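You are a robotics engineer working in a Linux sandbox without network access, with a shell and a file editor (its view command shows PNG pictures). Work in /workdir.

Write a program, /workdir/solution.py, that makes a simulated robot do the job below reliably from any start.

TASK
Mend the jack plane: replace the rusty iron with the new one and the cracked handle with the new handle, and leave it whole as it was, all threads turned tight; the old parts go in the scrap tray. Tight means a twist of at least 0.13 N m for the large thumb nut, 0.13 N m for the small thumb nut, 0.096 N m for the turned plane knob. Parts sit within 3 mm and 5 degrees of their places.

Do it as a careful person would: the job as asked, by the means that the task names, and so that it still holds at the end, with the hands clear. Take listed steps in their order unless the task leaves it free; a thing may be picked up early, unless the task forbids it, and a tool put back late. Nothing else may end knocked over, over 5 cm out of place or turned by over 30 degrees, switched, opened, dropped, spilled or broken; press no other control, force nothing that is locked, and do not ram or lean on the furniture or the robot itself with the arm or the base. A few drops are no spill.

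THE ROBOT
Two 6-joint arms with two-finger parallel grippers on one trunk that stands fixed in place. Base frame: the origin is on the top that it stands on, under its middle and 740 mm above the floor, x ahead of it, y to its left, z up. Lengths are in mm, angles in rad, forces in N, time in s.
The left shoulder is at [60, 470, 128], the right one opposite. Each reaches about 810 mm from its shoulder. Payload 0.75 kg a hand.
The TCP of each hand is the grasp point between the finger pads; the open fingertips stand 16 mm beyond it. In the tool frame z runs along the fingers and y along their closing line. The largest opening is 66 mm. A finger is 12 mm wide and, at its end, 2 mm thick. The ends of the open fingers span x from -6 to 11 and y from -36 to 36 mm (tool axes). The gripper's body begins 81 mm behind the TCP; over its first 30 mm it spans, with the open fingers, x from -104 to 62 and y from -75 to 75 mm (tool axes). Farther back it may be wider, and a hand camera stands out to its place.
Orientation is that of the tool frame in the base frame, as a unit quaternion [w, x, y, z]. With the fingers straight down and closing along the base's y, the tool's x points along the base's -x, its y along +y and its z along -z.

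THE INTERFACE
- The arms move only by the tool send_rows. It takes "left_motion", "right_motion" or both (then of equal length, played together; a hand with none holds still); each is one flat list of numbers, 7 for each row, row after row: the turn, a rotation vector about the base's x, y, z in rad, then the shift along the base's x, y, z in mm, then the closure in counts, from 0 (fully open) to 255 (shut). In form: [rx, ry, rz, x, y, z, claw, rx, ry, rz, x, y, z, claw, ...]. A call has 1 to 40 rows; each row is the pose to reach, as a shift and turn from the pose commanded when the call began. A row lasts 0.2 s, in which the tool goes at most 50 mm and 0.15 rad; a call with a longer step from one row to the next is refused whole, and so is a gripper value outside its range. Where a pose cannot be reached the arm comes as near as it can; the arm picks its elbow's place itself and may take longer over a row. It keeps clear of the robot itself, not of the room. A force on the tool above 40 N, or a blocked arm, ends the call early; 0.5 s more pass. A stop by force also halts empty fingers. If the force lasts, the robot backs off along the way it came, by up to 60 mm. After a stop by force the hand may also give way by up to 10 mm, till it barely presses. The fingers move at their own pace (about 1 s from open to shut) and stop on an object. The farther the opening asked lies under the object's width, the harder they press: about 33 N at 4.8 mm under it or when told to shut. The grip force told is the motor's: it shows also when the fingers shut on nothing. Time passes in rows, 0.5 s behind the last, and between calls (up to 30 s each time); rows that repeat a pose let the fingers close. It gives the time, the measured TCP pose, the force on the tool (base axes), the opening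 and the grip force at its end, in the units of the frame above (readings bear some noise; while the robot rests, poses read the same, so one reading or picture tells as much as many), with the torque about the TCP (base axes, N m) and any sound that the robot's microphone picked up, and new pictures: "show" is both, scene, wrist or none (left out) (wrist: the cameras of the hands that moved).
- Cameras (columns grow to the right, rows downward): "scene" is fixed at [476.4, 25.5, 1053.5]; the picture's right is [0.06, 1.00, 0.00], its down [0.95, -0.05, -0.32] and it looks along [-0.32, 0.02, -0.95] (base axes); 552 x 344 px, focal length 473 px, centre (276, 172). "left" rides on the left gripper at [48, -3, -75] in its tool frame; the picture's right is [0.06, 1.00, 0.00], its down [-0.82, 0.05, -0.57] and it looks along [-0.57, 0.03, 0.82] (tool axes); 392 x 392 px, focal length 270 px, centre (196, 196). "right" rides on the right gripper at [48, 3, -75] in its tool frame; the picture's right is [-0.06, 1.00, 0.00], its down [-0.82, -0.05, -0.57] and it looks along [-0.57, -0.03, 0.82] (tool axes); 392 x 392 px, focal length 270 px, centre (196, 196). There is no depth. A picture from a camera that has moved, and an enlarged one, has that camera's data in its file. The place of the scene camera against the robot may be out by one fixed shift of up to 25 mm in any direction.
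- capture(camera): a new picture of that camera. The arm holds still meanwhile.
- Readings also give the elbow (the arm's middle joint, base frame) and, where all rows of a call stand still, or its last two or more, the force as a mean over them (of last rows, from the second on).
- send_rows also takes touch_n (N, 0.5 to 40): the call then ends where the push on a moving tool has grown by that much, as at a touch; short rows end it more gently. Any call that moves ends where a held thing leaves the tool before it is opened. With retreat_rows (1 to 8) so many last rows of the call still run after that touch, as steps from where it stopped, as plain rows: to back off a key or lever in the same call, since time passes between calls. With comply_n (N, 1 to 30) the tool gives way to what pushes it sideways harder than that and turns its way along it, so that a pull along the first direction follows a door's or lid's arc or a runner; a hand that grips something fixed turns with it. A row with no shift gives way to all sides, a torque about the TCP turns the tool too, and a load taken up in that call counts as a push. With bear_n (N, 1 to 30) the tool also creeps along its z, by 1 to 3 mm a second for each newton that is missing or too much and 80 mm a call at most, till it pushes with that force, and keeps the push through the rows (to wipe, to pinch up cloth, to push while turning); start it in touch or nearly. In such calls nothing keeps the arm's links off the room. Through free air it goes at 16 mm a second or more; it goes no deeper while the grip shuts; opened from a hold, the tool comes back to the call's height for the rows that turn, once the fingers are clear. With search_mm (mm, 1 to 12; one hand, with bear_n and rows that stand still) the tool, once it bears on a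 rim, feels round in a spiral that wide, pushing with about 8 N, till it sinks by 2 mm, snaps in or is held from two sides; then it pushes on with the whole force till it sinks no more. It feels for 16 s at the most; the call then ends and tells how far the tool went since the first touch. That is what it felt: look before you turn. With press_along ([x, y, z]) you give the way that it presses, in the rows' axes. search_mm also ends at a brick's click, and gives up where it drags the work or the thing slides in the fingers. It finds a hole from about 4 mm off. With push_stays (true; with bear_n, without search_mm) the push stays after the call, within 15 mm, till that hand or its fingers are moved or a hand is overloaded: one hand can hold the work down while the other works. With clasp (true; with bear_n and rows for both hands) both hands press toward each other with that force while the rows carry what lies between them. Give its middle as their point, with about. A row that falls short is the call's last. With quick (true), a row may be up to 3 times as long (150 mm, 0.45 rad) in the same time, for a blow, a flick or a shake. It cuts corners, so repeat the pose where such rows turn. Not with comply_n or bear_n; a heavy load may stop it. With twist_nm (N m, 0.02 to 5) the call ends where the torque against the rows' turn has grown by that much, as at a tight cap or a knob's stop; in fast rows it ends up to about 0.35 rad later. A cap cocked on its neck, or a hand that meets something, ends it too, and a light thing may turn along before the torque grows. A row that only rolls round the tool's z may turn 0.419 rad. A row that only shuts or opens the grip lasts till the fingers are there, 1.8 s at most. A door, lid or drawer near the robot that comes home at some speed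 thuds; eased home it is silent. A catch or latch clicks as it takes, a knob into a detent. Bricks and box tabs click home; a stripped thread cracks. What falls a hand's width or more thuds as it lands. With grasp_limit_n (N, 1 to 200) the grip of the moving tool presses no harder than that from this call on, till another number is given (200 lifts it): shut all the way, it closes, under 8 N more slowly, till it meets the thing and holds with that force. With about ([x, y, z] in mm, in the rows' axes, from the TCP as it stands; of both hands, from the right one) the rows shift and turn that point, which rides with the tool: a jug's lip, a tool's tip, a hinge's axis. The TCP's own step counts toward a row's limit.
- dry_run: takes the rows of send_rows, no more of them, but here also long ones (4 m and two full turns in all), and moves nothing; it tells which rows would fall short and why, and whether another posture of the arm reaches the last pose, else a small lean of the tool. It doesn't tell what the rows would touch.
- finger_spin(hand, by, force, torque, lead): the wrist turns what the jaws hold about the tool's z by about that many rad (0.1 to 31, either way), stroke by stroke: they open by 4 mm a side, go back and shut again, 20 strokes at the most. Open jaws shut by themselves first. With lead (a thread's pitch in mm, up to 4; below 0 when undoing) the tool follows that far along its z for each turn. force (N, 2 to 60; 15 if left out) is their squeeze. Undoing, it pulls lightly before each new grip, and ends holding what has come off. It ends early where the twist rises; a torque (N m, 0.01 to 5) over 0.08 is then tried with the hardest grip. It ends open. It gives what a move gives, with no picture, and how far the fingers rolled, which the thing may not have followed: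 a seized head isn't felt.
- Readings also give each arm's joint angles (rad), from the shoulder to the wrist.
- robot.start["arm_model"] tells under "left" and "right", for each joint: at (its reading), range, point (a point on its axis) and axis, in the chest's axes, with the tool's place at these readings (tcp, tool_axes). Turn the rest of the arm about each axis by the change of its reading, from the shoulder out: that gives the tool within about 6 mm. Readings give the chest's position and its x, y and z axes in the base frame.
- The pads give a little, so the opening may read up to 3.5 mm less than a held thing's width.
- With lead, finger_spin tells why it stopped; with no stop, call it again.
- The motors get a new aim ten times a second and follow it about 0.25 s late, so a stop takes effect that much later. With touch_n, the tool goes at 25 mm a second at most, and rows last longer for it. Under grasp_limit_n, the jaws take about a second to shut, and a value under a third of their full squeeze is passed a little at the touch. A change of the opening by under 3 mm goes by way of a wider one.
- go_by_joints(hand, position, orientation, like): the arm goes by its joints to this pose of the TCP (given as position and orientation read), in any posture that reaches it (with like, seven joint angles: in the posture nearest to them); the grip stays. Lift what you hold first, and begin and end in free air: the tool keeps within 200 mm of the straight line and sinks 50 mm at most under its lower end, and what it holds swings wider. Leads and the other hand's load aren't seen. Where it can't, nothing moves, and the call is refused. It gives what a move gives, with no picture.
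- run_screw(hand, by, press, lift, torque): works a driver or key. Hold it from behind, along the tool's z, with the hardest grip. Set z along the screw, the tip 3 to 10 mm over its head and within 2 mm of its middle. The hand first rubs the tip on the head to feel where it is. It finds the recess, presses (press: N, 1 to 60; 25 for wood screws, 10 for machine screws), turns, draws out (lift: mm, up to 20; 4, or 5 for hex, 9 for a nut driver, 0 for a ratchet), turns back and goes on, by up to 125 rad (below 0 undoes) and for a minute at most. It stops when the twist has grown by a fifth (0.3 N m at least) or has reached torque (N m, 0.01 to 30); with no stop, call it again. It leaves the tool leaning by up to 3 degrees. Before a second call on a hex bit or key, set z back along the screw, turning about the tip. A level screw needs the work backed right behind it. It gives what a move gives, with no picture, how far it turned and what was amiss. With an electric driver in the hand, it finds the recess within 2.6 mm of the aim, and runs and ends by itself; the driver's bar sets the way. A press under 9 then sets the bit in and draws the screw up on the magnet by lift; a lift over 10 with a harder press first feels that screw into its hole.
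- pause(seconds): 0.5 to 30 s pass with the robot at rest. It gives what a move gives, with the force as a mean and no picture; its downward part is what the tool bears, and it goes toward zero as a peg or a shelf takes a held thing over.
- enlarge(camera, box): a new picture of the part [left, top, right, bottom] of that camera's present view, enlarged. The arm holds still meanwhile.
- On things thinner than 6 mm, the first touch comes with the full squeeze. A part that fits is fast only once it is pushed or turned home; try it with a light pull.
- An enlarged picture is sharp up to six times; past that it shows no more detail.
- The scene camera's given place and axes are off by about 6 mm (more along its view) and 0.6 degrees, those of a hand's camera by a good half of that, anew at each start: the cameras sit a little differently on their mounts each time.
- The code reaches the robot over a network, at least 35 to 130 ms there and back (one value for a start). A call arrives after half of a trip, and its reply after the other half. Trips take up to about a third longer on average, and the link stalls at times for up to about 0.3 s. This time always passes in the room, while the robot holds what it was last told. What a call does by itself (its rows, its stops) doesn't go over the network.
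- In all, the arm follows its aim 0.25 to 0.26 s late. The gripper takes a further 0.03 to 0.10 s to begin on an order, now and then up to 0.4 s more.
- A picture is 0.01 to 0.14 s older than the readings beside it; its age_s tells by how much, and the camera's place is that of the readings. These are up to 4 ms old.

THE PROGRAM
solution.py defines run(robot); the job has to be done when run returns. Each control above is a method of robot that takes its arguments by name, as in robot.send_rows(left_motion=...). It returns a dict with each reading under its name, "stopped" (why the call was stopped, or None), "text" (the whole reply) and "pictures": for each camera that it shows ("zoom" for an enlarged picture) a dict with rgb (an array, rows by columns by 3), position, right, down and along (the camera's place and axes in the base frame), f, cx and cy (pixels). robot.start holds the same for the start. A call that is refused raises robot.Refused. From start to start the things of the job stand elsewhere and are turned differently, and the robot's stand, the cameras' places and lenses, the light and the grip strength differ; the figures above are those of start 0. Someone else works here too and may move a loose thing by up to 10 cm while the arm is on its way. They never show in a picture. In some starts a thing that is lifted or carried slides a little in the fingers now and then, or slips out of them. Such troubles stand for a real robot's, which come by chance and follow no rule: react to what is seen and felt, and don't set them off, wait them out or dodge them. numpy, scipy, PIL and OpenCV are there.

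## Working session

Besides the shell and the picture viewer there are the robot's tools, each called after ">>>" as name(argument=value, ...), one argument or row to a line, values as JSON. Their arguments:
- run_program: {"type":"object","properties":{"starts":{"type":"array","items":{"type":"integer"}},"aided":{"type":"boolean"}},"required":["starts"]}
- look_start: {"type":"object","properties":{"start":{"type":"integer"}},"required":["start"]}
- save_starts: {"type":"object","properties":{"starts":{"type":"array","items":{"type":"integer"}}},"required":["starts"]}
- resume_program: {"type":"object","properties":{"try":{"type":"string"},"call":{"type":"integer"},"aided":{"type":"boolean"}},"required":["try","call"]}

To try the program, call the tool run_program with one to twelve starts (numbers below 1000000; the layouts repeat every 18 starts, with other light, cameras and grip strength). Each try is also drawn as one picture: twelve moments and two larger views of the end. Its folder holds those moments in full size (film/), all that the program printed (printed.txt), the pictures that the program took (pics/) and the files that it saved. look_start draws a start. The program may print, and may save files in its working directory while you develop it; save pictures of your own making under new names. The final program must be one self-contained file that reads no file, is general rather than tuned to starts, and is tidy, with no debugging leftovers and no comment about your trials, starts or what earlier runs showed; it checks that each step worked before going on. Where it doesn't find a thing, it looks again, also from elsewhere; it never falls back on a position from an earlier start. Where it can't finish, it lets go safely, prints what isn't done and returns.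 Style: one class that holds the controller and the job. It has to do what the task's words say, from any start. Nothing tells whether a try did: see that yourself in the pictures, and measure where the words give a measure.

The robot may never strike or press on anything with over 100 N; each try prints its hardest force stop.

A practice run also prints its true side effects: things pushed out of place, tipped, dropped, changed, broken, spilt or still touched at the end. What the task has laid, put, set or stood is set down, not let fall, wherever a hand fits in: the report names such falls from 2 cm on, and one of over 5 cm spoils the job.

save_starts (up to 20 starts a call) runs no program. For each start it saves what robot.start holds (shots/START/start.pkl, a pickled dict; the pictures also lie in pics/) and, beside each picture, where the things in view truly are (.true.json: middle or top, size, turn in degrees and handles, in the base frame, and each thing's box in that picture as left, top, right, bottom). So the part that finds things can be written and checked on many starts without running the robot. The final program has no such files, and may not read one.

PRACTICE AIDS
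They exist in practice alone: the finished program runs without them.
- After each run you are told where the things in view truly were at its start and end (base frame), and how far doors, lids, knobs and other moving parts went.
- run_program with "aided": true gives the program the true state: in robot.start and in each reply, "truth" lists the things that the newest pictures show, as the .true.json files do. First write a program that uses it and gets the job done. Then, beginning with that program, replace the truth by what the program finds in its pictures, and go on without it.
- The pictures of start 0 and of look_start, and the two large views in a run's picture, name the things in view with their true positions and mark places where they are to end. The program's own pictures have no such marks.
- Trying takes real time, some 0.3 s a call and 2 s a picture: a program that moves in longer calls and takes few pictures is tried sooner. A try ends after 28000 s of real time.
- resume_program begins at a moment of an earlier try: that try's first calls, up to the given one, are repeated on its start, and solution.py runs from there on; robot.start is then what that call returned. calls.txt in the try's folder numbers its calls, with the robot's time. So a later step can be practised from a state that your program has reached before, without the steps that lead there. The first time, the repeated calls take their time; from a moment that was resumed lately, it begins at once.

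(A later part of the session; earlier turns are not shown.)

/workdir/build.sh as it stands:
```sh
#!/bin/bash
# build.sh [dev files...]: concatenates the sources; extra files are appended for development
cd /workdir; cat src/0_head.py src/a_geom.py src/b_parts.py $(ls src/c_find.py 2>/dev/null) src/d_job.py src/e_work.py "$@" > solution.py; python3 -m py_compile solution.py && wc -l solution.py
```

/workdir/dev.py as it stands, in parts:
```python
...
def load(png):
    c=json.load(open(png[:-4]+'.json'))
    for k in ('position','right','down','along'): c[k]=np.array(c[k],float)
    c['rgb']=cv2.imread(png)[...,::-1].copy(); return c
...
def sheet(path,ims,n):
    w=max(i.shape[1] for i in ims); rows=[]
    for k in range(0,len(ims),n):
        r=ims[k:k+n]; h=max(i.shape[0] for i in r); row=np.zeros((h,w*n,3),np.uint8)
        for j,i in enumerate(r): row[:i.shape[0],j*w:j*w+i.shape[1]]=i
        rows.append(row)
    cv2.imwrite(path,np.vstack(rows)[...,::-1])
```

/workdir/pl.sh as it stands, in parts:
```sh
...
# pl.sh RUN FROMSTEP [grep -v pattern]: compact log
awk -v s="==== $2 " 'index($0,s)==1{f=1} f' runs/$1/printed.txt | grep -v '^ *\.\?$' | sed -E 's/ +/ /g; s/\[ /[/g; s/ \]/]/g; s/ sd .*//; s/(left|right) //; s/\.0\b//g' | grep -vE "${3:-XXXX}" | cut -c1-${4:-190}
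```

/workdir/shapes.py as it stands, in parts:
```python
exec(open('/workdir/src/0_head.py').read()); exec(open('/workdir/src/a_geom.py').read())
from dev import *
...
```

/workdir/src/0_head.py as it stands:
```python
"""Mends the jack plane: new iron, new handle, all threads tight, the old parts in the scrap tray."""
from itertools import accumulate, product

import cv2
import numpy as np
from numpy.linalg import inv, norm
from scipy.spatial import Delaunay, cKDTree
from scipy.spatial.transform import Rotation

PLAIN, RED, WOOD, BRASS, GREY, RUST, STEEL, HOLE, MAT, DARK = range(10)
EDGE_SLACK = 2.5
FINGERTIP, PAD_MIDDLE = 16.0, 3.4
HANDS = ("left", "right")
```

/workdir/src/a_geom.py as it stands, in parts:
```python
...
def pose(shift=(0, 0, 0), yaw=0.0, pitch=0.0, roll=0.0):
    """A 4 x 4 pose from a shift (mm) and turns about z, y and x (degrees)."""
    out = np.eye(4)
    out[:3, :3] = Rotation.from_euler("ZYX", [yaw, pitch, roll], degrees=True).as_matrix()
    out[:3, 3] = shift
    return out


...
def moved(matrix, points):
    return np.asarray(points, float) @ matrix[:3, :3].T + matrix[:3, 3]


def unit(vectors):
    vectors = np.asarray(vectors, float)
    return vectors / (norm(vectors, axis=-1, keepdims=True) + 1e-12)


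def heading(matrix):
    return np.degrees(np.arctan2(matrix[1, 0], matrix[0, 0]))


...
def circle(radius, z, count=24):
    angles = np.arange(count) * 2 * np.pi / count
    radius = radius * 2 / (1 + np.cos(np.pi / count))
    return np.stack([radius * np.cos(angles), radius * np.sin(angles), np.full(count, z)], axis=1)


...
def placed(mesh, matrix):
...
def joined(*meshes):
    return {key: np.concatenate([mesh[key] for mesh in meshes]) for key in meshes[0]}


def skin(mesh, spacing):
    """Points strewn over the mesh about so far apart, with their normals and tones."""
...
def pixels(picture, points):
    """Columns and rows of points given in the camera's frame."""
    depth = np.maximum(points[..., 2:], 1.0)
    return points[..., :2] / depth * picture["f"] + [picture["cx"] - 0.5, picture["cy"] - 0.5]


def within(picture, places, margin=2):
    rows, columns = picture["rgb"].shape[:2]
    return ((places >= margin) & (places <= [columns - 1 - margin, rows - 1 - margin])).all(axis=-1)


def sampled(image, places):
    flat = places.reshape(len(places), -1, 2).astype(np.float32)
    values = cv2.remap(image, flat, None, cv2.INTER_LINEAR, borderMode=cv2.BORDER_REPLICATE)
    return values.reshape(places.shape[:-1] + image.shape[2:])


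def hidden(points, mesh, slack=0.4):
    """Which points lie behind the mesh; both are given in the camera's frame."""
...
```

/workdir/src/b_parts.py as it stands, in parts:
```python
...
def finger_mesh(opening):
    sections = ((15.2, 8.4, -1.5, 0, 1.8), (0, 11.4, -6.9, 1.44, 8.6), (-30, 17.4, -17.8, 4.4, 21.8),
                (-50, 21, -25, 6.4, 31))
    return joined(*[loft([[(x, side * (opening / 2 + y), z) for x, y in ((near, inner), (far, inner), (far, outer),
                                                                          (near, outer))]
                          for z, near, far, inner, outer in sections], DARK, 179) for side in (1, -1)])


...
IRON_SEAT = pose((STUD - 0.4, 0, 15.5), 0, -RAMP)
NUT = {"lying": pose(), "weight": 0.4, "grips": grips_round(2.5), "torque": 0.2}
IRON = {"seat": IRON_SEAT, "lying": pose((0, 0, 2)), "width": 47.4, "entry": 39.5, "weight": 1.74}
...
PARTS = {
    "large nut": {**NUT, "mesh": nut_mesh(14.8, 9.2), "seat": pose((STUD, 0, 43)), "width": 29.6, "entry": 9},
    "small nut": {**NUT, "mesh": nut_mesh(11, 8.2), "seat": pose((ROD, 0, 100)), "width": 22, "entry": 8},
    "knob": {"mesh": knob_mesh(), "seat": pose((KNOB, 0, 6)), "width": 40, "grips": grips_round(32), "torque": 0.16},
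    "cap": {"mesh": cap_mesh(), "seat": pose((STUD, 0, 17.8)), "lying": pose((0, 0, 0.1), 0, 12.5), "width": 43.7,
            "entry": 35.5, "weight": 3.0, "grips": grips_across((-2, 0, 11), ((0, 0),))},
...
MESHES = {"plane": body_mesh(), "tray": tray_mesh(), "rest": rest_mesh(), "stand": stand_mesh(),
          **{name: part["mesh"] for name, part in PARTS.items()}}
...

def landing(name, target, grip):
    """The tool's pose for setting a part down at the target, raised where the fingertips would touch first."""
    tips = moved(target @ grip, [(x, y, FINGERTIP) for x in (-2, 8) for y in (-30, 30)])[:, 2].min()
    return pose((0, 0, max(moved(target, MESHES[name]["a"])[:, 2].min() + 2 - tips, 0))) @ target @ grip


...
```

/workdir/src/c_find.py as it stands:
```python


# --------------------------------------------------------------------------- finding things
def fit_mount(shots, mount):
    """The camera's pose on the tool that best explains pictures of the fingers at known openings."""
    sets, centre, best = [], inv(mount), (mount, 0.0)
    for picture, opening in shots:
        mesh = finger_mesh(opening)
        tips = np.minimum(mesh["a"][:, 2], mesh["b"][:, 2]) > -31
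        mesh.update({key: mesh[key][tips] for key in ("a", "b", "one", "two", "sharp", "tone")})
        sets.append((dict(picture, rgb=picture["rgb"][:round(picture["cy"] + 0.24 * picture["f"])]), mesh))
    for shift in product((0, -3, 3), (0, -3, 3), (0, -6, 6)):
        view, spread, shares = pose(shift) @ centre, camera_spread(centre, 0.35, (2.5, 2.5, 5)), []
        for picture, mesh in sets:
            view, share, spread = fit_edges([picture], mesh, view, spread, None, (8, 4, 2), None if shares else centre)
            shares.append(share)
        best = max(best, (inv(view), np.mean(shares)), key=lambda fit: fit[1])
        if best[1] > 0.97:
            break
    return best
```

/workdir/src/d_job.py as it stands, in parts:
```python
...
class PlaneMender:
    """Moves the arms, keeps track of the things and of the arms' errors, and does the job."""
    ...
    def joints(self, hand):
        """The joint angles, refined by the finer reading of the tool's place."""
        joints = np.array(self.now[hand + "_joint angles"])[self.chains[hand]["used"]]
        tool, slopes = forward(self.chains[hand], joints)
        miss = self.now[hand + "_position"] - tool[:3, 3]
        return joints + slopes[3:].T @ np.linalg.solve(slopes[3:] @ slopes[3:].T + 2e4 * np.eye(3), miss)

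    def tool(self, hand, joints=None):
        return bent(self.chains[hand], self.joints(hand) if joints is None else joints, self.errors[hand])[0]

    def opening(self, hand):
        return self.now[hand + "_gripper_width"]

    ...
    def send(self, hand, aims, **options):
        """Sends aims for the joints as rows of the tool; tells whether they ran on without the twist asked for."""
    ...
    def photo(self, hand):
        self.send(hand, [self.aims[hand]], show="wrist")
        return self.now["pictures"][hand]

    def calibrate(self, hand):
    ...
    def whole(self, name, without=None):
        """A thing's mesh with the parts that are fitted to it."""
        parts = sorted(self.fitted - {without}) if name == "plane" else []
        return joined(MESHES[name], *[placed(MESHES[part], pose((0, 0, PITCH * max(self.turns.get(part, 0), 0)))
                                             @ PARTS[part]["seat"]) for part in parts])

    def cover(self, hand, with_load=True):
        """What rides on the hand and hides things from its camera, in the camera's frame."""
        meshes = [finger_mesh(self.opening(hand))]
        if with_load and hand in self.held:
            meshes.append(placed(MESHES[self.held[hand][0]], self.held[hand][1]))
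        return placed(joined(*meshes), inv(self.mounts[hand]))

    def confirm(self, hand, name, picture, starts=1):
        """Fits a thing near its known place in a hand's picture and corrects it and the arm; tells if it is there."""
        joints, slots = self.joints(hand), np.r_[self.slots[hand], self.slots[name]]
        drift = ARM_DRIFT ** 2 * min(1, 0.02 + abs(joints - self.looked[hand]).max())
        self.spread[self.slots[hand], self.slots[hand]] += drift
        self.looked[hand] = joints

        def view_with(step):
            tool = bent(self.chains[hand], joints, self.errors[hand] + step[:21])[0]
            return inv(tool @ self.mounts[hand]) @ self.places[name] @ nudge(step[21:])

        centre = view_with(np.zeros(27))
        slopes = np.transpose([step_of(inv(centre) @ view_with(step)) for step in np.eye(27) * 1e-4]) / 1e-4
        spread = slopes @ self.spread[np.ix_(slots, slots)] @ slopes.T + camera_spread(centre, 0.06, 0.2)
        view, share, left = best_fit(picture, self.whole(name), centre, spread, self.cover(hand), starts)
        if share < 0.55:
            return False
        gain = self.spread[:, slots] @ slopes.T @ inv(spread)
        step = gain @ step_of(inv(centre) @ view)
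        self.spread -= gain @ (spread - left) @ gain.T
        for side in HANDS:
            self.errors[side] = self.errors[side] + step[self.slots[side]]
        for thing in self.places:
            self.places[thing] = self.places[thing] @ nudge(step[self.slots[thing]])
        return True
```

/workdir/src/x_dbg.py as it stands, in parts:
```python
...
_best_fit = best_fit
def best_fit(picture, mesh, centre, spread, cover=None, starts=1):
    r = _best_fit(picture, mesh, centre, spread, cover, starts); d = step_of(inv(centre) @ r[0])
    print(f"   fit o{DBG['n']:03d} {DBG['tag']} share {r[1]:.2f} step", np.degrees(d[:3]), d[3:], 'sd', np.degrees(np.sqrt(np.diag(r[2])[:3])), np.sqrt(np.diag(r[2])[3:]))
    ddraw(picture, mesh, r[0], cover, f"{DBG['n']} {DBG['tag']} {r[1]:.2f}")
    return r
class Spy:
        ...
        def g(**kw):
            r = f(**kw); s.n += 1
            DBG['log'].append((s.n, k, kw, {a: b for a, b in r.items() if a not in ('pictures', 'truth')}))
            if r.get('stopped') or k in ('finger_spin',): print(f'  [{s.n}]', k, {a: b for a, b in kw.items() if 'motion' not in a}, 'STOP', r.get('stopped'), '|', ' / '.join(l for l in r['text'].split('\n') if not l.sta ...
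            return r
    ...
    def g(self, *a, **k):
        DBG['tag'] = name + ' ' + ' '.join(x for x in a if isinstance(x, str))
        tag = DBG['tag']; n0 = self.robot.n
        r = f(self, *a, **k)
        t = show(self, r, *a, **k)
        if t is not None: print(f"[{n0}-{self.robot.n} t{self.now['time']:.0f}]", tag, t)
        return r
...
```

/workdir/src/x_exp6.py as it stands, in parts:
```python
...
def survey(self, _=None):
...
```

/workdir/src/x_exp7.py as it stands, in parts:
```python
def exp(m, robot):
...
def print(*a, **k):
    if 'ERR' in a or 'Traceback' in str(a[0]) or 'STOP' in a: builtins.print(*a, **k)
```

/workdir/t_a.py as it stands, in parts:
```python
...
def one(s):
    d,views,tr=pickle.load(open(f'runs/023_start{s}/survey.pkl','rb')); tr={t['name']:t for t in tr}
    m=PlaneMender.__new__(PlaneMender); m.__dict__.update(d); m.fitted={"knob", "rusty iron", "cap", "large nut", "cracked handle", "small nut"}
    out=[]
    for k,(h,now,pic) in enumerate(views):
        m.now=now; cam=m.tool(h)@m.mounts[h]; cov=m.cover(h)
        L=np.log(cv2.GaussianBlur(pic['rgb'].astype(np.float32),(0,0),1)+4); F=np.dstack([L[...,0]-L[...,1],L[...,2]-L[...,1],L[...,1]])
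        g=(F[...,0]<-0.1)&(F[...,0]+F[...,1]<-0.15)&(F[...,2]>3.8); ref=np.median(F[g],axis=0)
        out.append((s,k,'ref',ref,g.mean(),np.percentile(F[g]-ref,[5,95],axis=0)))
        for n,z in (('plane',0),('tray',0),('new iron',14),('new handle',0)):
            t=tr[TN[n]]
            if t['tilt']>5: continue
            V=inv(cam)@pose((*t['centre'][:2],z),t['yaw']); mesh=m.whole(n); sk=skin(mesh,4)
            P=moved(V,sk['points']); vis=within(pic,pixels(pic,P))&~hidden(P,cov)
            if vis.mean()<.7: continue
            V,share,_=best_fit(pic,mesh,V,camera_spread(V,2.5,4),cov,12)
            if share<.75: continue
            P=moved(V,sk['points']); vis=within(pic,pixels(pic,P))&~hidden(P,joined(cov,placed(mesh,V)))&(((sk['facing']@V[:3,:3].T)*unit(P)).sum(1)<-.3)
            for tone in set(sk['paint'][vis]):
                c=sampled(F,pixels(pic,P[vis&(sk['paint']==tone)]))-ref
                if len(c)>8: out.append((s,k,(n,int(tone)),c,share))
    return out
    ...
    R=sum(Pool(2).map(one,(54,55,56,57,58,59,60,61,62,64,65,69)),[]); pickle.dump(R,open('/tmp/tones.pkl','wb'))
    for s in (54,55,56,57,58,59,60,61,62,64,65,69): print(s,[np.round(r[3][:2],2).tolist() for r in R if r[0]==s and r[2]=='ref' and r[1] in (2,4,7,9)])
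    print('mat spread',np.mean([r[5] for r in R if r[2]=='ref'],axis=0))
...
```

```bash
cd /workdir && python3 - <<'EOF'
s=open('t_a.py').read()
s=s.replace('''        g=(F[...,0]<-0.1)&(F[...,0]+F[...,1]<-0.15)&(F[...,2]>3.8); ref=np.median(F[g],axis=0)
        out.append((s,k,'ref',ref,g.mean(),np.percentile(F[g]-ref,[5,95],axis=0)))
''','''        P=moved(inv(cam),[(x,y,0) for x in range(-60,320,8) for y in range(-560,560,8)]); P=P[within(pic,pixels(pic,P))&(P[:,2]>50)]; P=P[~hidden(P,cov)]
        c=sampled(F,pixels(pic,P)); c=c[c[:,2]>3.6]; gs=2*c[:,0]+c[:,1]; ref=np.median(c[gs<np.percentile(gs,25)],axis=0)
        for _ in range(3): g=norm(c[:,:2]-ref[:2],axis=1)<.1; ref=np.median(c[g],axis=0)
        out.append((s,k,'ref',ref,g.mean(),np.percentile(c[g]-ref,[5,95],axis=0)))
''').replace("[np.round(r[3][:2],2).tolist() for r in R if r[0]==s and r[2]=='ref' and r[1] in (2,4,7,9)]","' '.join('%.2f,%.2f,%.1f'%tuple(r[3]) for r in R if r[0]==s and r[2]=='ref')")
open('t_a.py','w').write(s)
EOF
time python3 t_a.py
```

```text
54 -0.10,-0.03,5.2 -0.10,-0.04,5.3 -0.11,-0.04,4.9 -0.11,-0.05,5.0 -0.10,-0.04,5.3 -0.05,-0.09,4.8 -0.07,-0.09,4.7 -0.05,-0.07,4.9 -0.05,-0.07,4.9 -0.06,-0.09,4.7
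55 -0.14,0.02,5.3 -0.14,0.01,5.3 -0.16,0.01,4.9 -0.16,0.00,5.0 -0.15,0.01,5.2 -0.11,-0.04,4.8 -0.13,-0.04,4.8 -0.11,-0.02,4.9 -0.10,-0.02,5.0 -0.12,-0.03,4.9
56 -0.10,-0.05,5.1 -0.11,-0.05,5.0 -0.11,-0.06,5.1 -0.12,-0.06,4.9 -0.11,-0.06,5.0 -0.11,-0.07,4.7 -0.13,-0.06,4.7 -0.11,-0.05,4.8 -0.11,-0.05,4.8 -0.12,-0.06,4.7
57 -0.10,-0.05,4.9 -0.10,-0.06,5.0 -0.12,-0.07,4.7 -0.11,-0.07,4.8 -0.12,-0.07,4.9 -0.10,-0.07,4.7 -0.11,-0.06,4.7 -0.10,-0.05,4.6 -0.09,-0.05,4.8 -0.10,-0.06,4.7
58 -0.11,0.01,5.0 -0.12,-0.01,5.1 -0.13,-0.02,4.8 -0.13,-0.02,4.9 -0.12,-0.01,5.0 -0.16,-0.03,4.9 -0.18,-0.02,4.8 -0.17,-0.01,4.9 -0.16,-0.01,5.0 -0.17,-0.02,4.9
59 -0.08,-0.04,5.1 -0.08,-0.05,5.1 -0.09,-0.06,4.9 -0.09,-0.06,4.8 -0.09,-0.06,5.0 -0.10,-0.07,4.7 -0.11,-0.06,4.6 -0.09,-0.05,4.8 -0.09,-0.05,4.8 -0.10,-0.06,4.7
60 -0.09,-0.02,5.3 -0.09,-0.03,5.3 -0.10,-0.04,5.1 -0.11,-0.04,5.0 -0.09,-0.03,5.3 -0.08,-0.06,4.8 -0.09,-0.05,4.7 -0.07,-0.04,4.9 -0.07,-0.03,4.9 -0.08,-0.05,4.8
61 -0.13,-0.07,4.9 -0.13,-0.07,4.9 -0.11,-0.04,5.0 -0.11,-0.05,5.1 -0.13,-0.06,4.9 -0.13,-0.03,5.0 -0.13,-0.03,5.0 -0.14,-0.03,4.9 -0.14,-0.03,4.8 -0.14,-0.03,5.0
62 -0.11,-0.02,5.1 -0.11,-0.02,5.2 -0.12,-0.03,4.9 -0.12,-0.03,4.9 -0.11,-0.03,5.1 -0.12,-0.04,4.8 -0.14,-0.04,4.8 -0.12,-0.02,4.9 -0.11,-0.02,4.9 -0.13,-0.03,4.8
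64 -0.11,-0.03,5.1 -0.11,-0.03,5.1 -0.12,-0.05,4.8 -0.12,-0.04,4.9 -0.12,-0.05,4.8 -0.07,-0.08,4.7 -0.08,-0.08,4.6 -0.07,-0.07,4.8 -0.07,-0.07,4.8 -0.07,-0.07,4.6
65 -0.05,-0.09,5.2 -0.05,-0.10,5.3 -0.07,-0.12,4.9 -0.06,-0.11,5.1 -0.06,-0.11,5.0 -0.14,-0.08,4.8 -0.15,-0.07,4.8 -0.13,-0.05,4.9 -0.13,-0.06,4.9 -0.14,-0.07,4.9
69 -0.10,-0.02,5.2 -0.10,-0.03,5.2 -0.11,-0.04,5.0 -0.11,-0.04,4.9 -0.10,-0.04,5.0 -0.15,-0.04,4.9 -0.16,-0.03,4.8 -0.14,-0.02,5.0 -0.13,-0.02,5.0 -0.15,-0.03,4.9
mat spread [[-0.02 -0.02 -0.69]
 [ 0.06  0.05  0.16]]
('new handle', 2) 30 med [ 0.5  -0.32 -0.38] range [ 0.29 -0.37 -0.8 ] [ 0.55 -0.18  0.19] pix10-90 [ 0.35 -0.39 -0.78] [ 0.56 -0.15  0.06]
('new iron', 6) 28 med [0.09 0.04 0.44] range [ 0.04 -0.   -0.23] [0.16 0.09 0.63] pix10-90 [0.07 0.02 0.14] [0.13 0.08 0.6 ]
('plane', 0) 32 med [ 0.03  0.   -0.55] range [-0.05 -0.03 -0.71] [ 0.06  0.02 -0.31] pix10-90 [-0.05 -0.07 -0.87] [ 0.22  0.04 -0.1 ]
('plane', 1) 32 med [ 0.94 -0.06 -0.81] range [ 0.85 -0.09 -0.95] [ 1.02 -0.04 -0.49] pix10-90 [ 0.6  -0.16 -1.11] [ 1.11  0.01 -0.26]
('plane', 2) 26 med [ 0.48 -0.29 -0.13] range [ 0.43 -0.32 -0.54] [ 0.53 -0.23 -0.03] pix10-90 [ 0.37 -0.36 -0.65] [ 0.55 -0.19  0.12]
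('plane', 3) 32 med [ 0.29 -0.41 -0.03] range [ 0.13 -0.48 -0.15] [ 0.32 -0.13  0.45] pix10-90 [ 0.13 -0.51 -0.57] [ 0.51 -0.13  0.52]
('plane', 4) 32 med [ 0.12  0.   -0.3 ] range [ 0.11 -0.03 -0.57] [0.16 0.02 0.07] pix10-90 [ 0.09 -0.04 -0.68] [0.16 0.02 0.01]
('plane', 5) 32 med [ 0.52 -0.18 -0.41] range [ 0.49 -0.2  -0.71] [ 0.54 -0.16 -0.29] pix10-90 [ 0.38 -0.24 -0.82] [ 0.62 -0.06 -0.27]
('plane', 6) 32 med [ 0.06  0.04 -0.24] range [ 0.03  0.02 -0.4 ] [0.1  0.08 0.31] pix10-90 [-0.    0.01 -0.56] [0.16 0.06 0.22]
('tray', 4) 40 med [0.07 0.08 0.1 ] range [ 0.05  0.06 -0.05] [0.09 0.09 0.27] pix10-90 [ 0.06  0.06 -0.31] [0.09 0.09 0.3 ]
real	0m51.788s
user	1m39.168s
sys	0m2.713s
```

```bash
cd /workdir && cat >> src/c_find.py <<'EOF'


def silhouette(picture, mesh, margin=0, tone=None):
    """The pixels that a mesh in the camera's frame covers, or only its faces of one tone, with a margin."""
    mask = np.zeros(picture["rgb"].shape[:2], np.uint8)
    shown = (mesh["triangles"][..., 2].min(axis=1) > 5) & ((mesh["paint"] == tone) | (tone is None))
    for corners in pixels(picture, mesh["triangles"][shown]):
        cv2.fillConvexPoly(mask, np.clip(corners, -9000, 9000).round().astype(np.int32), 1)
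    return cv2.dilate(mask, np.ones((2 * margin + 1,) * 2, np.uint8)) > 0


def from_above(picture, camera, image, height=0.0):
    """An image of the picture's size laid on the grid at that height; zero where the camera sees it badly or not."""
    points = np.dstack([GRID, np.full(GRID.shape[:2], height)])
    seen = moved(inv(camera), points)
    places = pixels(picture, seen)
    steep = norm(points[..., :2] - camera[:2, 3], axis=2) < 2.2 * (camera[2, 3] - height)
    return sampled(image.astype(np.float32), places) * (within(picture, places) & (seen[..., 2] > 20) & steep)


def tone_maps(picture, camera, blind):
    """How well each pixel suits each tone, from 0 to 1. The greenest of the bench near the robot is the mat."""
    logs = np.log(cv2.GaussianBlur(picture["rgb"].astype(np.float32), (0, 0), 0.9) + 4)
    colours = np.dstack([logs[..., 0] - logs[..., 1], logs[..., 2] - logs[..., 1], logs[..., 1]])
    bench = from_above(picture, camera, ~blind & (colours[..., 2] > 3.6)) * (norm(GRID / (1, 1.7), axis=2) < 360) > 0.99
    samples = np.stack([from_above(picture, camera, colours[..., k])[bench] for k in range(3)], axis=1)
    samples = samples if len(samples) > 20 else colours.reshape(-1, 3)
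    redness = samples @ (2, 1, 0)
    colours -= np.median(samples[redness <= np.percentile(redness, 8) + 0.08], axis=0)
    chroma, brightness = colours[..., :2] - NEUTRAL, colours[..., 2]
    maps = {}
    for tone, hue in HUES.items():
        depth = np.clip(chroma @ unit(hue) / (norm(hue) + 1e-6), 0.6, 1.4)[..., None]
        maps[tone] = np.exp(-(norm(chroma - depth * hue, axis=2) / (0.06 + 0.07 * norm(hue))) ** 4)
    colourless = norm(chroma, axis=2) < 0.2
    maps[MAT] *= chroma @ unit(NEUTRAL) < -0.5 * norm(NEUTRAL)
    maps[GREY] *= (1 - maps[MAT]) * (brightness > -1)
    maps[STEEL] = maps[GREY] * np.clip(2 + 3 * brightness, 0, 1)
    maps[PALE] = maps[GREY] * (brightness > 0.3)
    maps[DARK] = maps[PLAIN] = colourless * np.clip(-1 - 5 * brightness, 0, 1)
    return maps


def probes(mesh):
    """Points, tones and weights by which to spot a thing from above: some on each of its tones, some round it."""
    surface = skin(mesh, 3.0)
    points, paint = surface["points"], surface["paint"]
    near = cKDTree(points[:, :2]).query(points[:, :2], 12)[1]
    shown = paint[near[np.arange(len(points)), points[near, 2].argmax(axis=1)]] == paint
    groups = [(points[shown & (paint == tone)], tone) for tone in set(paint[shown])]
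    groups = [(group[::1 + len(group) // 60], tone) for group, tone in groups if len(group) > 30]
    around = (points[::7, None, :2] + circle(11, 0, 8)[:, :2]).reshape(-1, 2)
    around = around[cKDTree(points[:, :2]).query(around)[0] > 9]
    weights = [0.65 / len(groups)] * len(groups) + [0.35]
    groups.append((np.c_[around, np.zeros(len(around))][::1 + len(around) // 60], MAT))
    return [(point, tone, weight / len(group)) for (group, tone), weight in zip(groups, weights) for point in group]


def sightings(picture, camera, evidence, mesh, yaws):
    """The places where the tones speak most for a mesh that rests on the bench, with their scores."""
    marks, layers, scores = probes(mesh), {}, []
    for yaw in yaws:
        score, turn = np.zeros(GRID.shape[:2], np.float32), pose(yaw=yaw)[:2, :3] / CELL
        for point, tone, weight in marks:
            key = tone, round(point[2] / 8)
            if key not in layers:
                layers[key] = np.pad(from_above(picture, camera, evidence[tone], 8.0 * key[1]), 40)
            row, column = np.round(turn @ point + 40).astype(int)
            score += weight * layers[key][row:row + len(score), column:column + score.shape[1]]
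        scores.append(score)
    scores, found = np.array(scores), []
    for _ in range(4):
        turn, row, column = np.unravel_index(scores.argmax(), scores.shape)
        found.append((scores.max(), pose((*GRID[row, column], 0), yaws[turn])))
        alike = abs((yaws - yaws[turn] + 180) % 360 - 180) < 35
        scores[alike, max(row - 5, 0):row + 6, max(column - 5, 0):column + 6] = -1
    return found


def likeness(picture, evidence, mesh):
    """How well the tones in and round its silhouette bear out a mesh in the camera's frame, from -1 to 1."""
    tones = set(mesh["paint"])
    inside = silhouette(picture, mesh)
    agreed = np.max([np.where(silhouette(picture, mesh, 0, tone), evidence[tone], -1) for tone in tones], axis=0)
    beside = silhouette(picture, mesh, 6) & ~silhouette(picture, mesh, 2)
    if not inside.any() or not beside.any():
        return -1.0
    unlike = np.where(evidence[MAT] > 0, 1, -np.max([np.maximum(evidence[tone], 0) for tone in tones], axis=0))
    framed = within(picture, pixels(picture, mesh["a"])).mean()
    return framed * (0.6 * agreed[inside].mean() + 0.4 * unlike[beside].mean())
EOF
python3 - <<'EOF'
s=open('/workdir/src/0_head.py').read()
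s=s.replace("HOLE, MAT, DARK = range(10)","HOLE, MAT, DARK, PALE = range(11)")
open('/workdir/src/0_head.py','w').write(s)
s=open('/workdir/src/c_find.py').read()
s=s.replace('''finding things
''','''finding things
NEUTRAL = np.array([0.095, 0.045])  # log(red / green) and log(blue / green) of grey, against the mat
HUES = {MAT: -NEUTRAL, GREY: np.zeros(2), RED: np.array([0.8, -0.1]), WOOD: np.array([0.36, -0.32]),
        RUST: np.array([0.42, -0.22]), BRASS: np.array([0.17, -0.4])}
CELL = 5.0
GRID = np.stack(np.meshgrid(np.arange(-260, 500, CELL), np.arange(-620, 620, CELL), indexing="ij"), axis=-1)


''',1)
open('/workdir/src/c_find.py','w').write(s)
EOF
./build.sh src/x_dbg.py; cat > t_a.py <<'EOF'
from off import *
ims=[]
COL={MAT:(0,120,0),GREY:(130,130,130),RED:(255,0,0),WOOD:(255,140,0),RUST:(120,50,0),BRASS:(255,255,0),PALE:(255,255,255),DARK:(0,0,160)}
for s,ks in ((55,(0,1,4,5,8)),(65,(0,1,2,3,8)),(61,(0,1,3,5,7)),(54,(0,1,3,4,7))):
    d,views,tr=pickle.load(open(f'runs/023_start{s}/survey.pkl','rb'))
    m=PlaneMender.__new__(PlaneMender); m.__dict__.update(d)
    for k in ks:
        h,m.now,pic=views[k]; cam=m.tool(h)@m.mounts[h]; blind=silhouette(pic,m.cover(h),4)
        t0=time.time(); maps=tone_maps(pic,cam,blind); im=np.zeros((392,392,3),np.uint8)
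        for t in (DARK,MAT,GREY,PALE,RUST,WOOD,BRASS,RED): im[maps[t]>.5]=COL[t]
        im[blind]=(60,0,60); ims.append(cv2.resize(im,None,fx=.66,fy=.66,interpolation=cv2.INTER_AREA))
print(time.time()-t0)
dev.sheet('/tmp/m1.png',ims,5)
EOF
python3 t_a.py
```

```text
1339 solution.py
0.061121463775634766
```

View /tmp/m1.png

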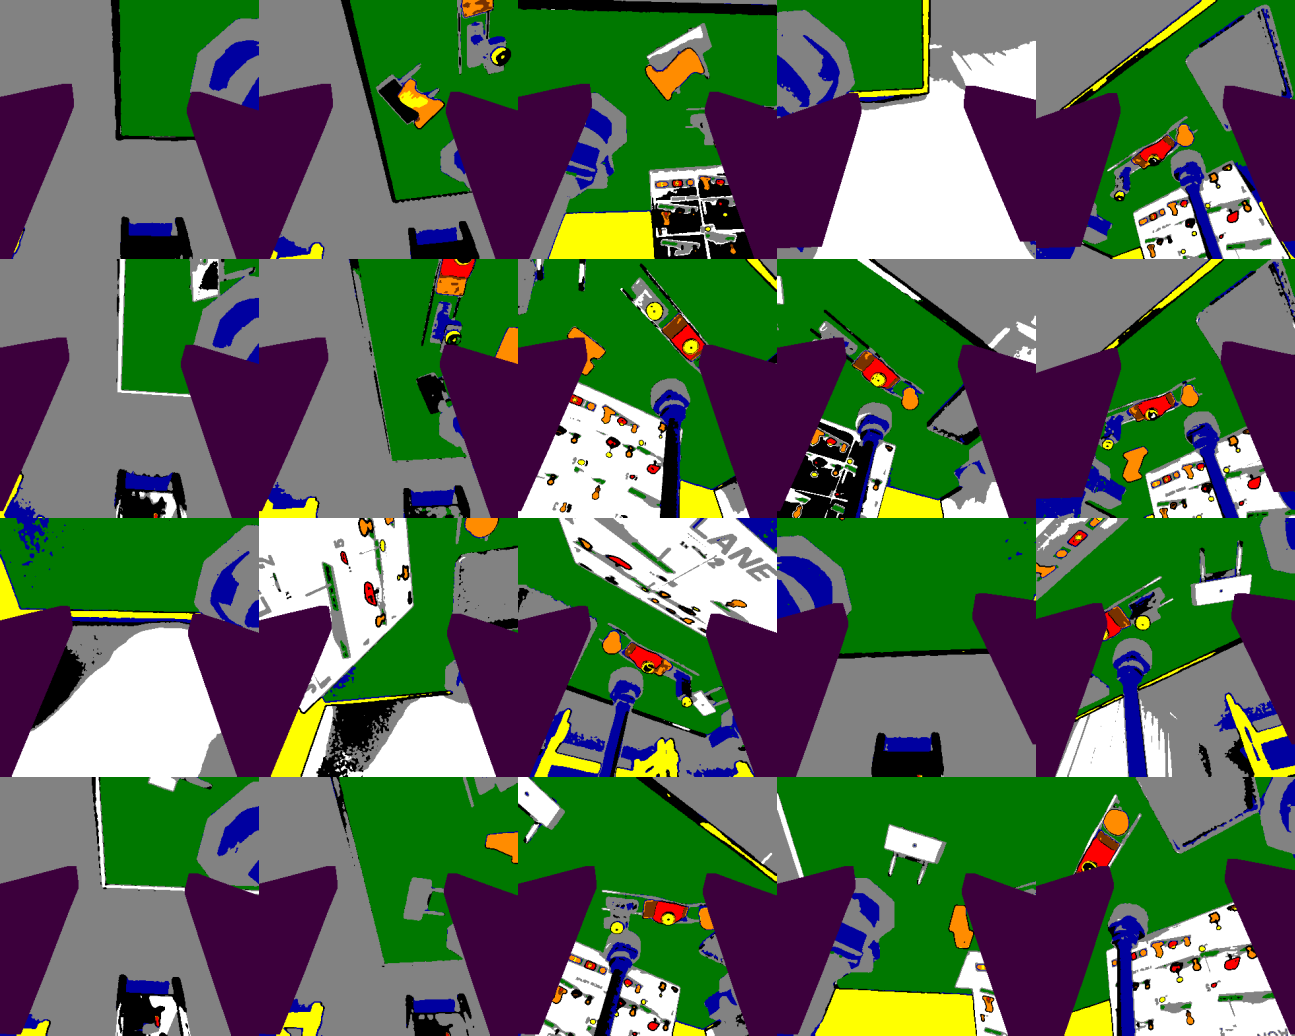

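```bash
cd /workdir && python3 - <<'EOF'
s=open('src/c_find.py').read()
s=s.replace('''HUES = {MAT: -NEUTRAL, GREY: np.zeros(2), RED: np.array([0.8, -0.1]), WOOD: np.array([0.36, -0.32]),
        RUST: np.array([0.42, -0.22]), BRASS: np.array([0.17, -0.4])}''','''HUES = {MAT: -NEUTRAL, RED: np.array([0.8, -0.1]), WOOD: np.array([0.36, -0.32]), RUST: np.array([0.42, -0.22]),
        BRASS: np.array([0.17, -0.4])}''')
s=s.replace('''        depth = np.clip(chroma @ unit(hue) / (norm(hue) + 1e-6), 0.6, 1.4)[..., None]
''','''        depth = np.clip(chroma @ hue / (hue @ hue), 0.6, 1.4)[..., None]
''')
s=s.replace('''    colourless = norm(chroma, axis=2) < 0.2
    maps[MAT] *= chroma @ unit(NEUTRAL) < -0.5 * norm(NEUTRAL)
    maps[GREY] *= (1 - maps[MAT]) * (brightness > -1)
''','''    colourless = norm(chroma, axis=2) < 0.17
    maps[MAT] *= (chroma @ unit(NEUTRAL) < -0.5 * norm(NEUTRAL)) & (logs.min(axis=2) < 5.46)
    maps[GREY] = colourless * (1 - maps[MAT]) * (brightness > -1)
''')
open('src/c_find.py','w').write(s)

s=open('src/b_parts.py').read()
s=s.replace('''NUT = {"lying": pose(), "weight"''','''NUT = {"lying": pose(), "weight"''')
s=s.replace('''def landing(name, target, grip):''','''def resting(name):
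    """The ways in which a thing may rest on the bench, the usual one first."""
    if name not in PARTS:
        return [pose()]
    if "iron" in name:
        return [PARTS[name]["lying"], pose((0, 0, 14))]
    sides = [] if "nut" in name else [pose((0, 0, PARTS[name]["width"] / 2), roll=roll) for roll in (90, -90)]
    return [PARTS[name]["lying"], *sides, pose((0, 0, MESHES[name]["a"][:, 2].max()), roll=180)]


def landing(name, target, grip):''')
open('src/b_parts.py','w').write(s)

s=open('src/d_job.py').read()
s=s.replace('''        self.send(hand, [self.aims[hand]], show="wrist")
        return self.now["pictures"][hand]
''','''        """A picture from a hand's camera, with the state of that arm."""
        self.send(hand, [self.aims[hand]], show="wrist")
        return dict(self.now["pictures"][hand], hand=hand, joints=self.joints(hand), opening=self.opening(hand))

    def camera(self, picture):
        return self.tool(picture["hand"], picture["joints"]) @ self.mounts[picture["hand"]]
''')
s=s.replace('''    def cover(self, hand, with_load=True):
        """What rides on the hand and hides things from its camera, in the camera's frame."""
        meshes = [finger_mesh(self.opening(hand))]
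''','''    def cover(self, picture, with_load=True):
        """What rides on the hand and hides things from its camera, in the camera's frame."""
        hand, meshes = picture["hand"], [finger_mesh(picture["opening"])]
''')
s=s.replace('''    def confirm(self, hand, name, picture, starts=1):''','''    def confirm(self, name, picture, starts=1):''')
s=s.replace('''        joints, slots = self.joints(hand), np.r_[self.slots[hand], self.slots[name]]
''','''        hand, joints = picture["hand"], picture["joints"]
        slots = np.r_[self.slots[hand], self.slots[name]]
''')
s=s.replace("self.cover(hand), starts)","self.cover(picture), starts)")
s+='''
    def evidence(self, picture, name=None):
        """What each pixel says for or against each tone; nothing where the hand or a known thing explains it."""
        camera = self.camera(picture)
        blind = silhouette(picture, self.cover(picture), 4)
        if "tones" not in picture:
            picture["tones"] = tone_maps(picture, camera, blind)
        for other in self.places.keys() - {name}:
            mesh = placed(self.whole(other), inv(camera) @ self.places[other])
            for tone in set(mesh["paint"]):
                alike = picture["tones"][tone] + (tone in (PLAIN, DARK)) * picture["tones"][GREY] > 0.2
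                blind = blind | silhouette(picture, mesh, 4, tone) & alike
        return {tone: (2 * suits - 1) * ~blind for tone, suits in picture["tones"].items()}

    def candidates(self, name, pictures):
        """Where a thing may be, going by these pictures: scores, places and pictures, the likeliest first."""
        guesses, found = [], []
        yaws = np.arange(0, 360, 360 if "nut" in name else 6 if name in ("plane", "tray") else 12)
        for picture in pictures:
            camera, evidence = self.camera(picture), self.evidence(picture, name)
            for rest in resting(name):
                mesh = self.whole(name)
                if rest[2, 3] == 14 and "iron" in name:
                    mesh = joined(mesh, MESHES["rest"])
                guesses += [(score, place @ rest, picture, evidence, mesh)
                            for score, place in sightings(picture, camera, evidence, placed(mesh, rest), yaws)]
        for score, place, picture, evidence, mesh in sorted(guesses, key=lambda guess: -guess[0])[:14]:
            view = inv(self.camera(picture)) @ place
            spread = own_spread(place, (2.5, 2.5, 4), 5) if name in ("plane", "tray") else own_spread(place, 7, 5)
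            view, share, _ = best_fit(picture, mesh, view, spread, self.cover(picture), 5)
            found.append((share * likeness(picture, evidence, placed(mesh, view)), self.camera(picture) @ view, picture, score, share))
        return sorted(found, key=lambda find: -find[0])
'''
open('src/d_job.py','w').write(s)
s=open('src/a_geom.py').read()
s=s.replace('''def best_fit(''','''def own_spread(place, degrees, mm):
    """The covariance of the step of a thing at that place, unsure by so much about the base's axes."""
    axes = np.kron(np.eye(2), place[:3, :3].T)
    return axes @ np.diag(np.r_[np.radians(degrees) * np.ones(3), mm * np.ones(3)] ** 2) @ axes.T


def best_fit(''')
open('src/a_geom.py','w').write(s)
EOF
./build.sh src/x_dbg.py; cat > t_f.py <<'EOF'
from off import *
import sys
from multiprocessing import Pool
TN={'plane':'jack plane','tray':'scrap tray','new iron':'new iron','new handle':'new handle'}
MID={'plane':(0,0,54),'tray':(0,0,14),'new iron':(0,0,0),'new handle':(0,0,47)}
def load(s):
    d,views,tr=pickle.load(open(f'runs/023_start{s}/survey.pkl','rb')); tr={t['name']:t for t in tr}
    m=PlaneMender.__new__(PlaneMender); m.__dict__.update(d); m.fitted={"knob", "rusty iron", "cap", "large nut", "cracked handle", "small nut"}
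    pics=[]
    for k,(h,m.now,pic) in enumerate(views): pics.append(dict(pic,hand=h,joints=m.joints(h),opening=m.opening(h),k=k))
    return m,pics,tr
def desc(n,P,t):
    c=moved(P,MID[n])-t['centre']; dy=(heading(P)-t['yaw']+180)%360-180
    if n=='tray': dy=(dy+180)%180-90
    return '(%d,%d,%d y%d t%d)'%(*c,dy,np.degrees(np.arccos(P[2,2]))-t['tilt'])
def one(s):
    m,pics,tr=load(s); out=''
    for n in ('plane','tray','new handle','new iron'):
        t0=time.time(); C=m.candidates(n,pics); t=tr[TN[n]]
        good=lambda c: norm(moved(c[1],MID[n])-t['centre'])<45 and abs((heading(c[1])-t['yaw']+(90 if n=='tray' else 0)+180)%(180 if n=='tray' else 360)-(0 if n=='tray' else 180))%(165 if n=='tray' else 999)<15
        bad=[c for c in C if not good(c)]
        out+=f"{s} {n:10s} {time.time()-t0:.0f}s "+' | '.join(f"v{c[2]['k']} {c[0]:.2f} {c[3]:.2f} {c[4]:.2f} {desc(n,c[1],t)}" for c in C[:1]+bad[:1])+f" good {len(C)-len(bad)} {'' if good(C[0]) else 'WRONG'}\n"
        m.places[n]=C[0][1]
    return out
if __name__=='__main__':
    for o in Pool(2).map(one,[int(a) for a in sys.argv[1:]] or (54,55,56,57,58,59,60,61,62,64,65,69)): print(o,end='')
EOF
time python3 t_f.py
```

```text
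1392 solution.py
54 plane      18s v8 0.67 0.42 0.88 (7,15,0 y-3 t0) | v2 0.06 0.17 0.49 (-305,271,2 y72 t1) good 6 
54 tray       3s v9 0.75 0.72 0.89 (0,7,-6 y86 t0) | v9 0.75 0.72 0.89 (0,7,-6 y86 t0) good 2 WRONG
54 new handle 5s v2 0.94 0.85 0.98 (-17,-2,0 y2 t2) | v2 0.66 0.81 0.78 (-6,-2,0 y-177 t0) good 5 
54 new iron   3s v4 0.92 0.72 0.97 (-11,-9,2 y2 t4) | v1 0.74 0.92 0.89 (-20,9,-6 y179 t12) good 4 
55 plane      15s v8 0.66 0.22 0.93 (-4,20,4 y0 t2) | v8 0.10 0.17 1.00 (44,206,0 y-148 t0) good 3 
55 tray       3s v6 0.83 0.77 0.93 (-2,18,-8 y-89 t2) | v6 0.83 0.77 0.93 (-2,18,-8 y-89 t2) good 0 WRONG
55 new handle 5s v4 0.74 0.42 1.00 (9,10,-7 y3 t-1) | v4 0.31 0.35 0.49 (2,4,-14 y-170 t2) good 1 
55 new iron   3s v4 0.56 0.69 0.78 (9,11,-6 y2 t0) | v4 0.52 0.69 0.73 (-359,-16,-11 y-22 t6) good 2 
56 plane      18s v8 0.71 0.46 0.93 (20,-4,-12 y-2 t3) | v2 0.07 0.17 1.00 (-158,-267,0 y126 t0) good 5 
56 tray       4s v6 0.82 0.69 0.96 (9,-13,-4 y87 t3) | v6 0.82 0.69 0.96 (9,-13,-4 y87 t3) good 0 WRONG
56 new handle 5s v2 0.83 0.60 0.91 (5,4,-4 y-4 t1) | v2 0.59 0.63 0.69 (7,1,0 y173 t3) good 1 
56 new iron   3s v4 0.89 0.77 0.97 (8,1,0 y-3 t2) | v1 0.74 0.87 0.92 (20,1,-7 y178 t13) good 4 
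57 plane      16s v8 0.64 0.28 0.86 (-2,5,3 y-1 t2) | v7 0.09 0.20 0.58 (-38,-10,0 y17 t1) good 5 
57 tray       3s v6 0.80 0.64 0.94 (-10,-2,0 y88 t2) | v6 0.80 0.64 0.94 (-10,-2,0 y88 t2) good 0 WRONG
57 new handle 6s v3 0.91 0.67 0.95 (9,11,-1 y2 t1) | v2 0.64 0.80 0.93 (16,12,0 y-178 t1) good 7 
57 new iron   3s v4 0.87 0.76 0.97 (2,14,1 y1 t4) | v1 0.72 0.85 0.89 (3,25,-7 y-177 t14) good 4 
58 plane      20s v3 0.61 0.30 0.88 (6,-7,0 y5 t1) | v2 0.31 0.24 0.83 (9,-27,-3 y-174 t0) good 5 
58 tray       3s v6 0.81 0.67 0.97 (-10,-7,1 y89 t4) | v6 0.81 0.67 0.97 (-10,-7,1 y89 t4) good 0 WRONG
58 new handle 5s v8 0.92 0.58 1.00 (-31,13,0 y-1 t2) | v2 0.56 0.59 0.70 (9,-9,0 y20 t3) good 3 
58 new iron   3s v4 0.85 0.83 0.99 (-8,1,-3 y4 t5) | v1 0.73 0.85 0.90 (-26,19,-8 y-174 t12) good 4 
59 plane      16s v8 0.65 0.31 0.86 (5,-1,-2 y-1 t0) | v4 0.08 0.17 0.71 (-106,73,3 y-66 t2) good 4 
59 tray       3s v6 0.81 0.65 0.96 (0,-8,-1 y88 t2) | v6 0.81 0.65 0.96 (0,-8,-1 y88 t2) good 0 WRONG
59 new handle 5s v2 0.75 0.58 0.96 (-7,9,-1 y-2 t0) | v3 0.59 0.72 0.80 (-1,18,3 y179 t1) good 5 
59 new iron   3s v4 0.91 0.85 0.96 (-1,3,0 y-4 t0) | v1 0.71 0.89 0.89 (10,8,-6 y176 t14) good 4 
60 plane      21s v8 0.72 0.29 0.92 (-8,-22,-3 y2 t1) | v7 0.10 0.17 1.00 (-118,197,0 y-161 t0) good 4 
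60 tray       3s v6 0.80 0.61 0.97 (8,-25,1 y-87 t3) | v6 0.80 0.61 0.97 (8,-25,1 y-87 t3) good 0 WRONG
60 new handle 5s v4 0.90 0.55 0.98 (11,-2,-1 y2 t1) | v4 0.53 0.49 0.70 (10,-3,-1 y-178 t1) good 5 
60 new iron   3s v4 0.90 0.76 0.98 (8,-1,0 y2 t3) | v1 0.68 0.90 0.87 (0,-1,-4 y-178 t14) good 4 
61 plane      15s v3 0.66 0.27 0.91 (2,-10,0 y2 t0) | v3 0.13 0.18 0.56 (-5,228,-2 y-172 t1) good 4 
61 tray       3s v2 0.70 0.64 0.85 (-12,-4,-9 y-87 t1) | v2 0.70 0.64 0.85 (-12,-4,-9 y-87 t1) good 0 WRONG
61 new handle 5s v9 0.94 0.71 0.97 (10,-5,-4 y-1 t2) | v9 0.62 0.63 0.71 (12,-5,0 y179 t1) good 3 
61 new iron   3s v9 0.81 0.67 0.98 (14,-5,-7 y0 t2) | v9 0.69 0.86 0.89 (11,-4,-12 y-179 t2) good 5 
62 plane      19s v8 0.72 0.19 0.91 (-19,0,9 y2 t3) | v8 0.08 0.18 0.88 (70,207,2 y-160 t1) good 4 
62 tray       3s v9 0.75 0.62 0.88 (-16,16,-5 y-87 t4) | v9 0.75 0.62 0.88 (-16,16,-5 y-87 t4) good 2 WRONG
62 new handle 5s v8 0.84 0.59 0.91 (-16,9,1 y2 t2) | v8 0.68 0.56 0.75 (-13,11,1 y-176 t4) good 4 
62 new iron   3s v4 0.89 0.80 0.96 (-14,0,0 y-2 t2) | v4 0.72 0.88 0.85 (-15,0,-6 y177 t3) good 6 
64 plane      24s v8 0.59 0.21 0.93 (-6,-6,-1 y0 t1) | v4 0.09 0.18 0.64 (-117,26,1 y-57 t0) good 4 
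64 tray       3s v6 0.81 0.65 0.98 (-4,-14,0 y89 t4) | v6 0.81 0.65 0.98 (-4,-14,0 y89 t4) good 0 WRONG
64 new handle 6s v4 0.79 0.89 0.91 (-35,-9,3 y-12 t1) | v4 0.67 0.86 0.77 (-19,-3,0 y166 t179) good 4 
64 new iron   3s v4 0.89 0.84 0.97 (-13,-25,0 y-3 t3) | v1 0.74 0.88 0.93 (-5,-12,-10 y176 t6) good 4 
65 plane      18s v2 0.56 0.40 0.90 (2,17,-1 y0 t1) | v2 0.28 0.26 0.80 (-3,-13,-4 y-179 t1) good 4 
65 tray       3s v6 0.78 0.60 0.96 (-11,-6,0 y-86 t5) | v6 0.78 0.60 0.96 (-11,-6,0 y-86 t5) good 0 WRONG
65 new handle 5s v8 0.84 0.61 0.90 (-67,17,3 y-4 t0) | v8 0.84 0.61 0.90 (-67,17,3 y-4 t0) good 1 WRONG
65 new iron   4s v4 0.73 0.65 0.96 (-9,10,3 y0 t4) | v1 0.60 0.73 0.94 (-7,32,-4 y-179 t16) good 3 
69 plane      24s v8 0.52 0.22 0.94 (-1,5,-1 y1 t0) | v4 0.13 0.17 0.78 (0,-29,0 y-179 t4) good 3 
69 tray       3s v6 0.85 0.69 0.96 (2,2,-7 y-89 t1) | v6 0.85 0.69 0.96 (2,2,-7 y-89 t1) good 0 WRONG
69 new handle 5s v2 0.50 0.49 0.69 (-21,-29,-16 y0 t12) | v2 0.29 0.43 0.60 (-4,-18,15 y-20 t-59) good 1 
69 new iron   3s v4 0.88 0.74 0.97 (-5,-22,1 y2 t2) | v1 0.70 0.89 0.88 (-20,-13,-9 y-178 t6) good 4 
real	3m2.276s
user	5m59.588s
sys	0m1.170s
```

```bash
cd /workdir
grep -h "fit o" runs/021_start2/printed.txt runs/018_start10/printed.txt runs/018_start14/printed.txt | sed -E 's/ +fit o[0-9]+ //; s/ step.*//; s/(left|right) //' | python3 -c "
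import sys,collections,numpy as np
D=collections.defaultdict(list)
for l in sys.stdin:
    k,v=l.rsplit(' share ',1); D[k].append(float(v))
for k,v in D.items(): print(k,len(v),np.percentile(v,[0,10,50,100]).round(2))"; grep -E "^(large|small|cap|new|knob|height|====)" runs/021_start2/printed.txt | cut -c1-150
```

```text
confirm plane 115 [0.78 0.85 0.91 1.  ]
inspect 49 [0.76 0.81 0.89 0.99]
confirm rusty iron 1 [1. 1. 1. 1.]
confirm new iron 5 [0.83 0.84 0.96 0.99]
confirm cap 3 [0.9  0.9  0.9  0.95]
confirm large nut 5 [0.7  0.72 0.88 0.93]
confirm small nut 4 [0.85 0.85 0.86 0.98]
confirm cracked handle 5 [0.9  0.91 0.94 0.99]
confirm new handle 5 [0.91 0.92 0.96 1.  ]
confirm tray 4 [0.67 0.67 0.76 0.84]
==== 4 scrap rusty iron call 123 t 259.6 real 17:32:34
==== 5 fit new iron call 149 t 318.7 real 17:33:30
height -0.5003579419585531
new iron (array([ 0.14,  0.66, -0.1 , -0.17, -0.29, -0.85]), np.float64(0.9831460674157303))
==== 6 fit cap call 193 t 397.9 real 17:34:55
height 0.26380852006696287
cap (array([ 0.07,  0.3 ,  0.23, -0.08,  0.08, -0.05]), np.float64(0.8840579710144928))
==== 7 screw_on large nut call 230 t 466.9 real 17:36:07
large nut (array([ 0.1 ,  0.74, -0.01,  1.43,  0.08,  1.74]), np.float64(0.9516129032258065))
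==== 8 unscrew small nut call 315 t 657.3 real 17:38:54
==== 9 set_aside small nut call 377 t 782.5 real 17:40:37
==== 10 scrap cracked handle call 385 t 805.9 real 17:40:56
==== 11 fit new handle call 433 t 910.9 real 17:42:16
height -1.4229880914729431
new handle (array([ 0.12,  0.28,  0.61,  0.1 ,  0.44, -1.63]), np.float64(0.9921875))
==== 12 screw_on small nut call 484 t 1005.1 real 17:43:40
small nut (array([ 0.16,  0.1 ,  0.09,  0.03, -0.25,  0.36]), np.float64(0.8627450980392157))
==== 13 check_knob knob call 585 t 1225.2 real 17:47:34
knob (array([-0.22, -0.26,  0.15,  0.21, -0.07,  0.05]), np.float64(0.9875))
```

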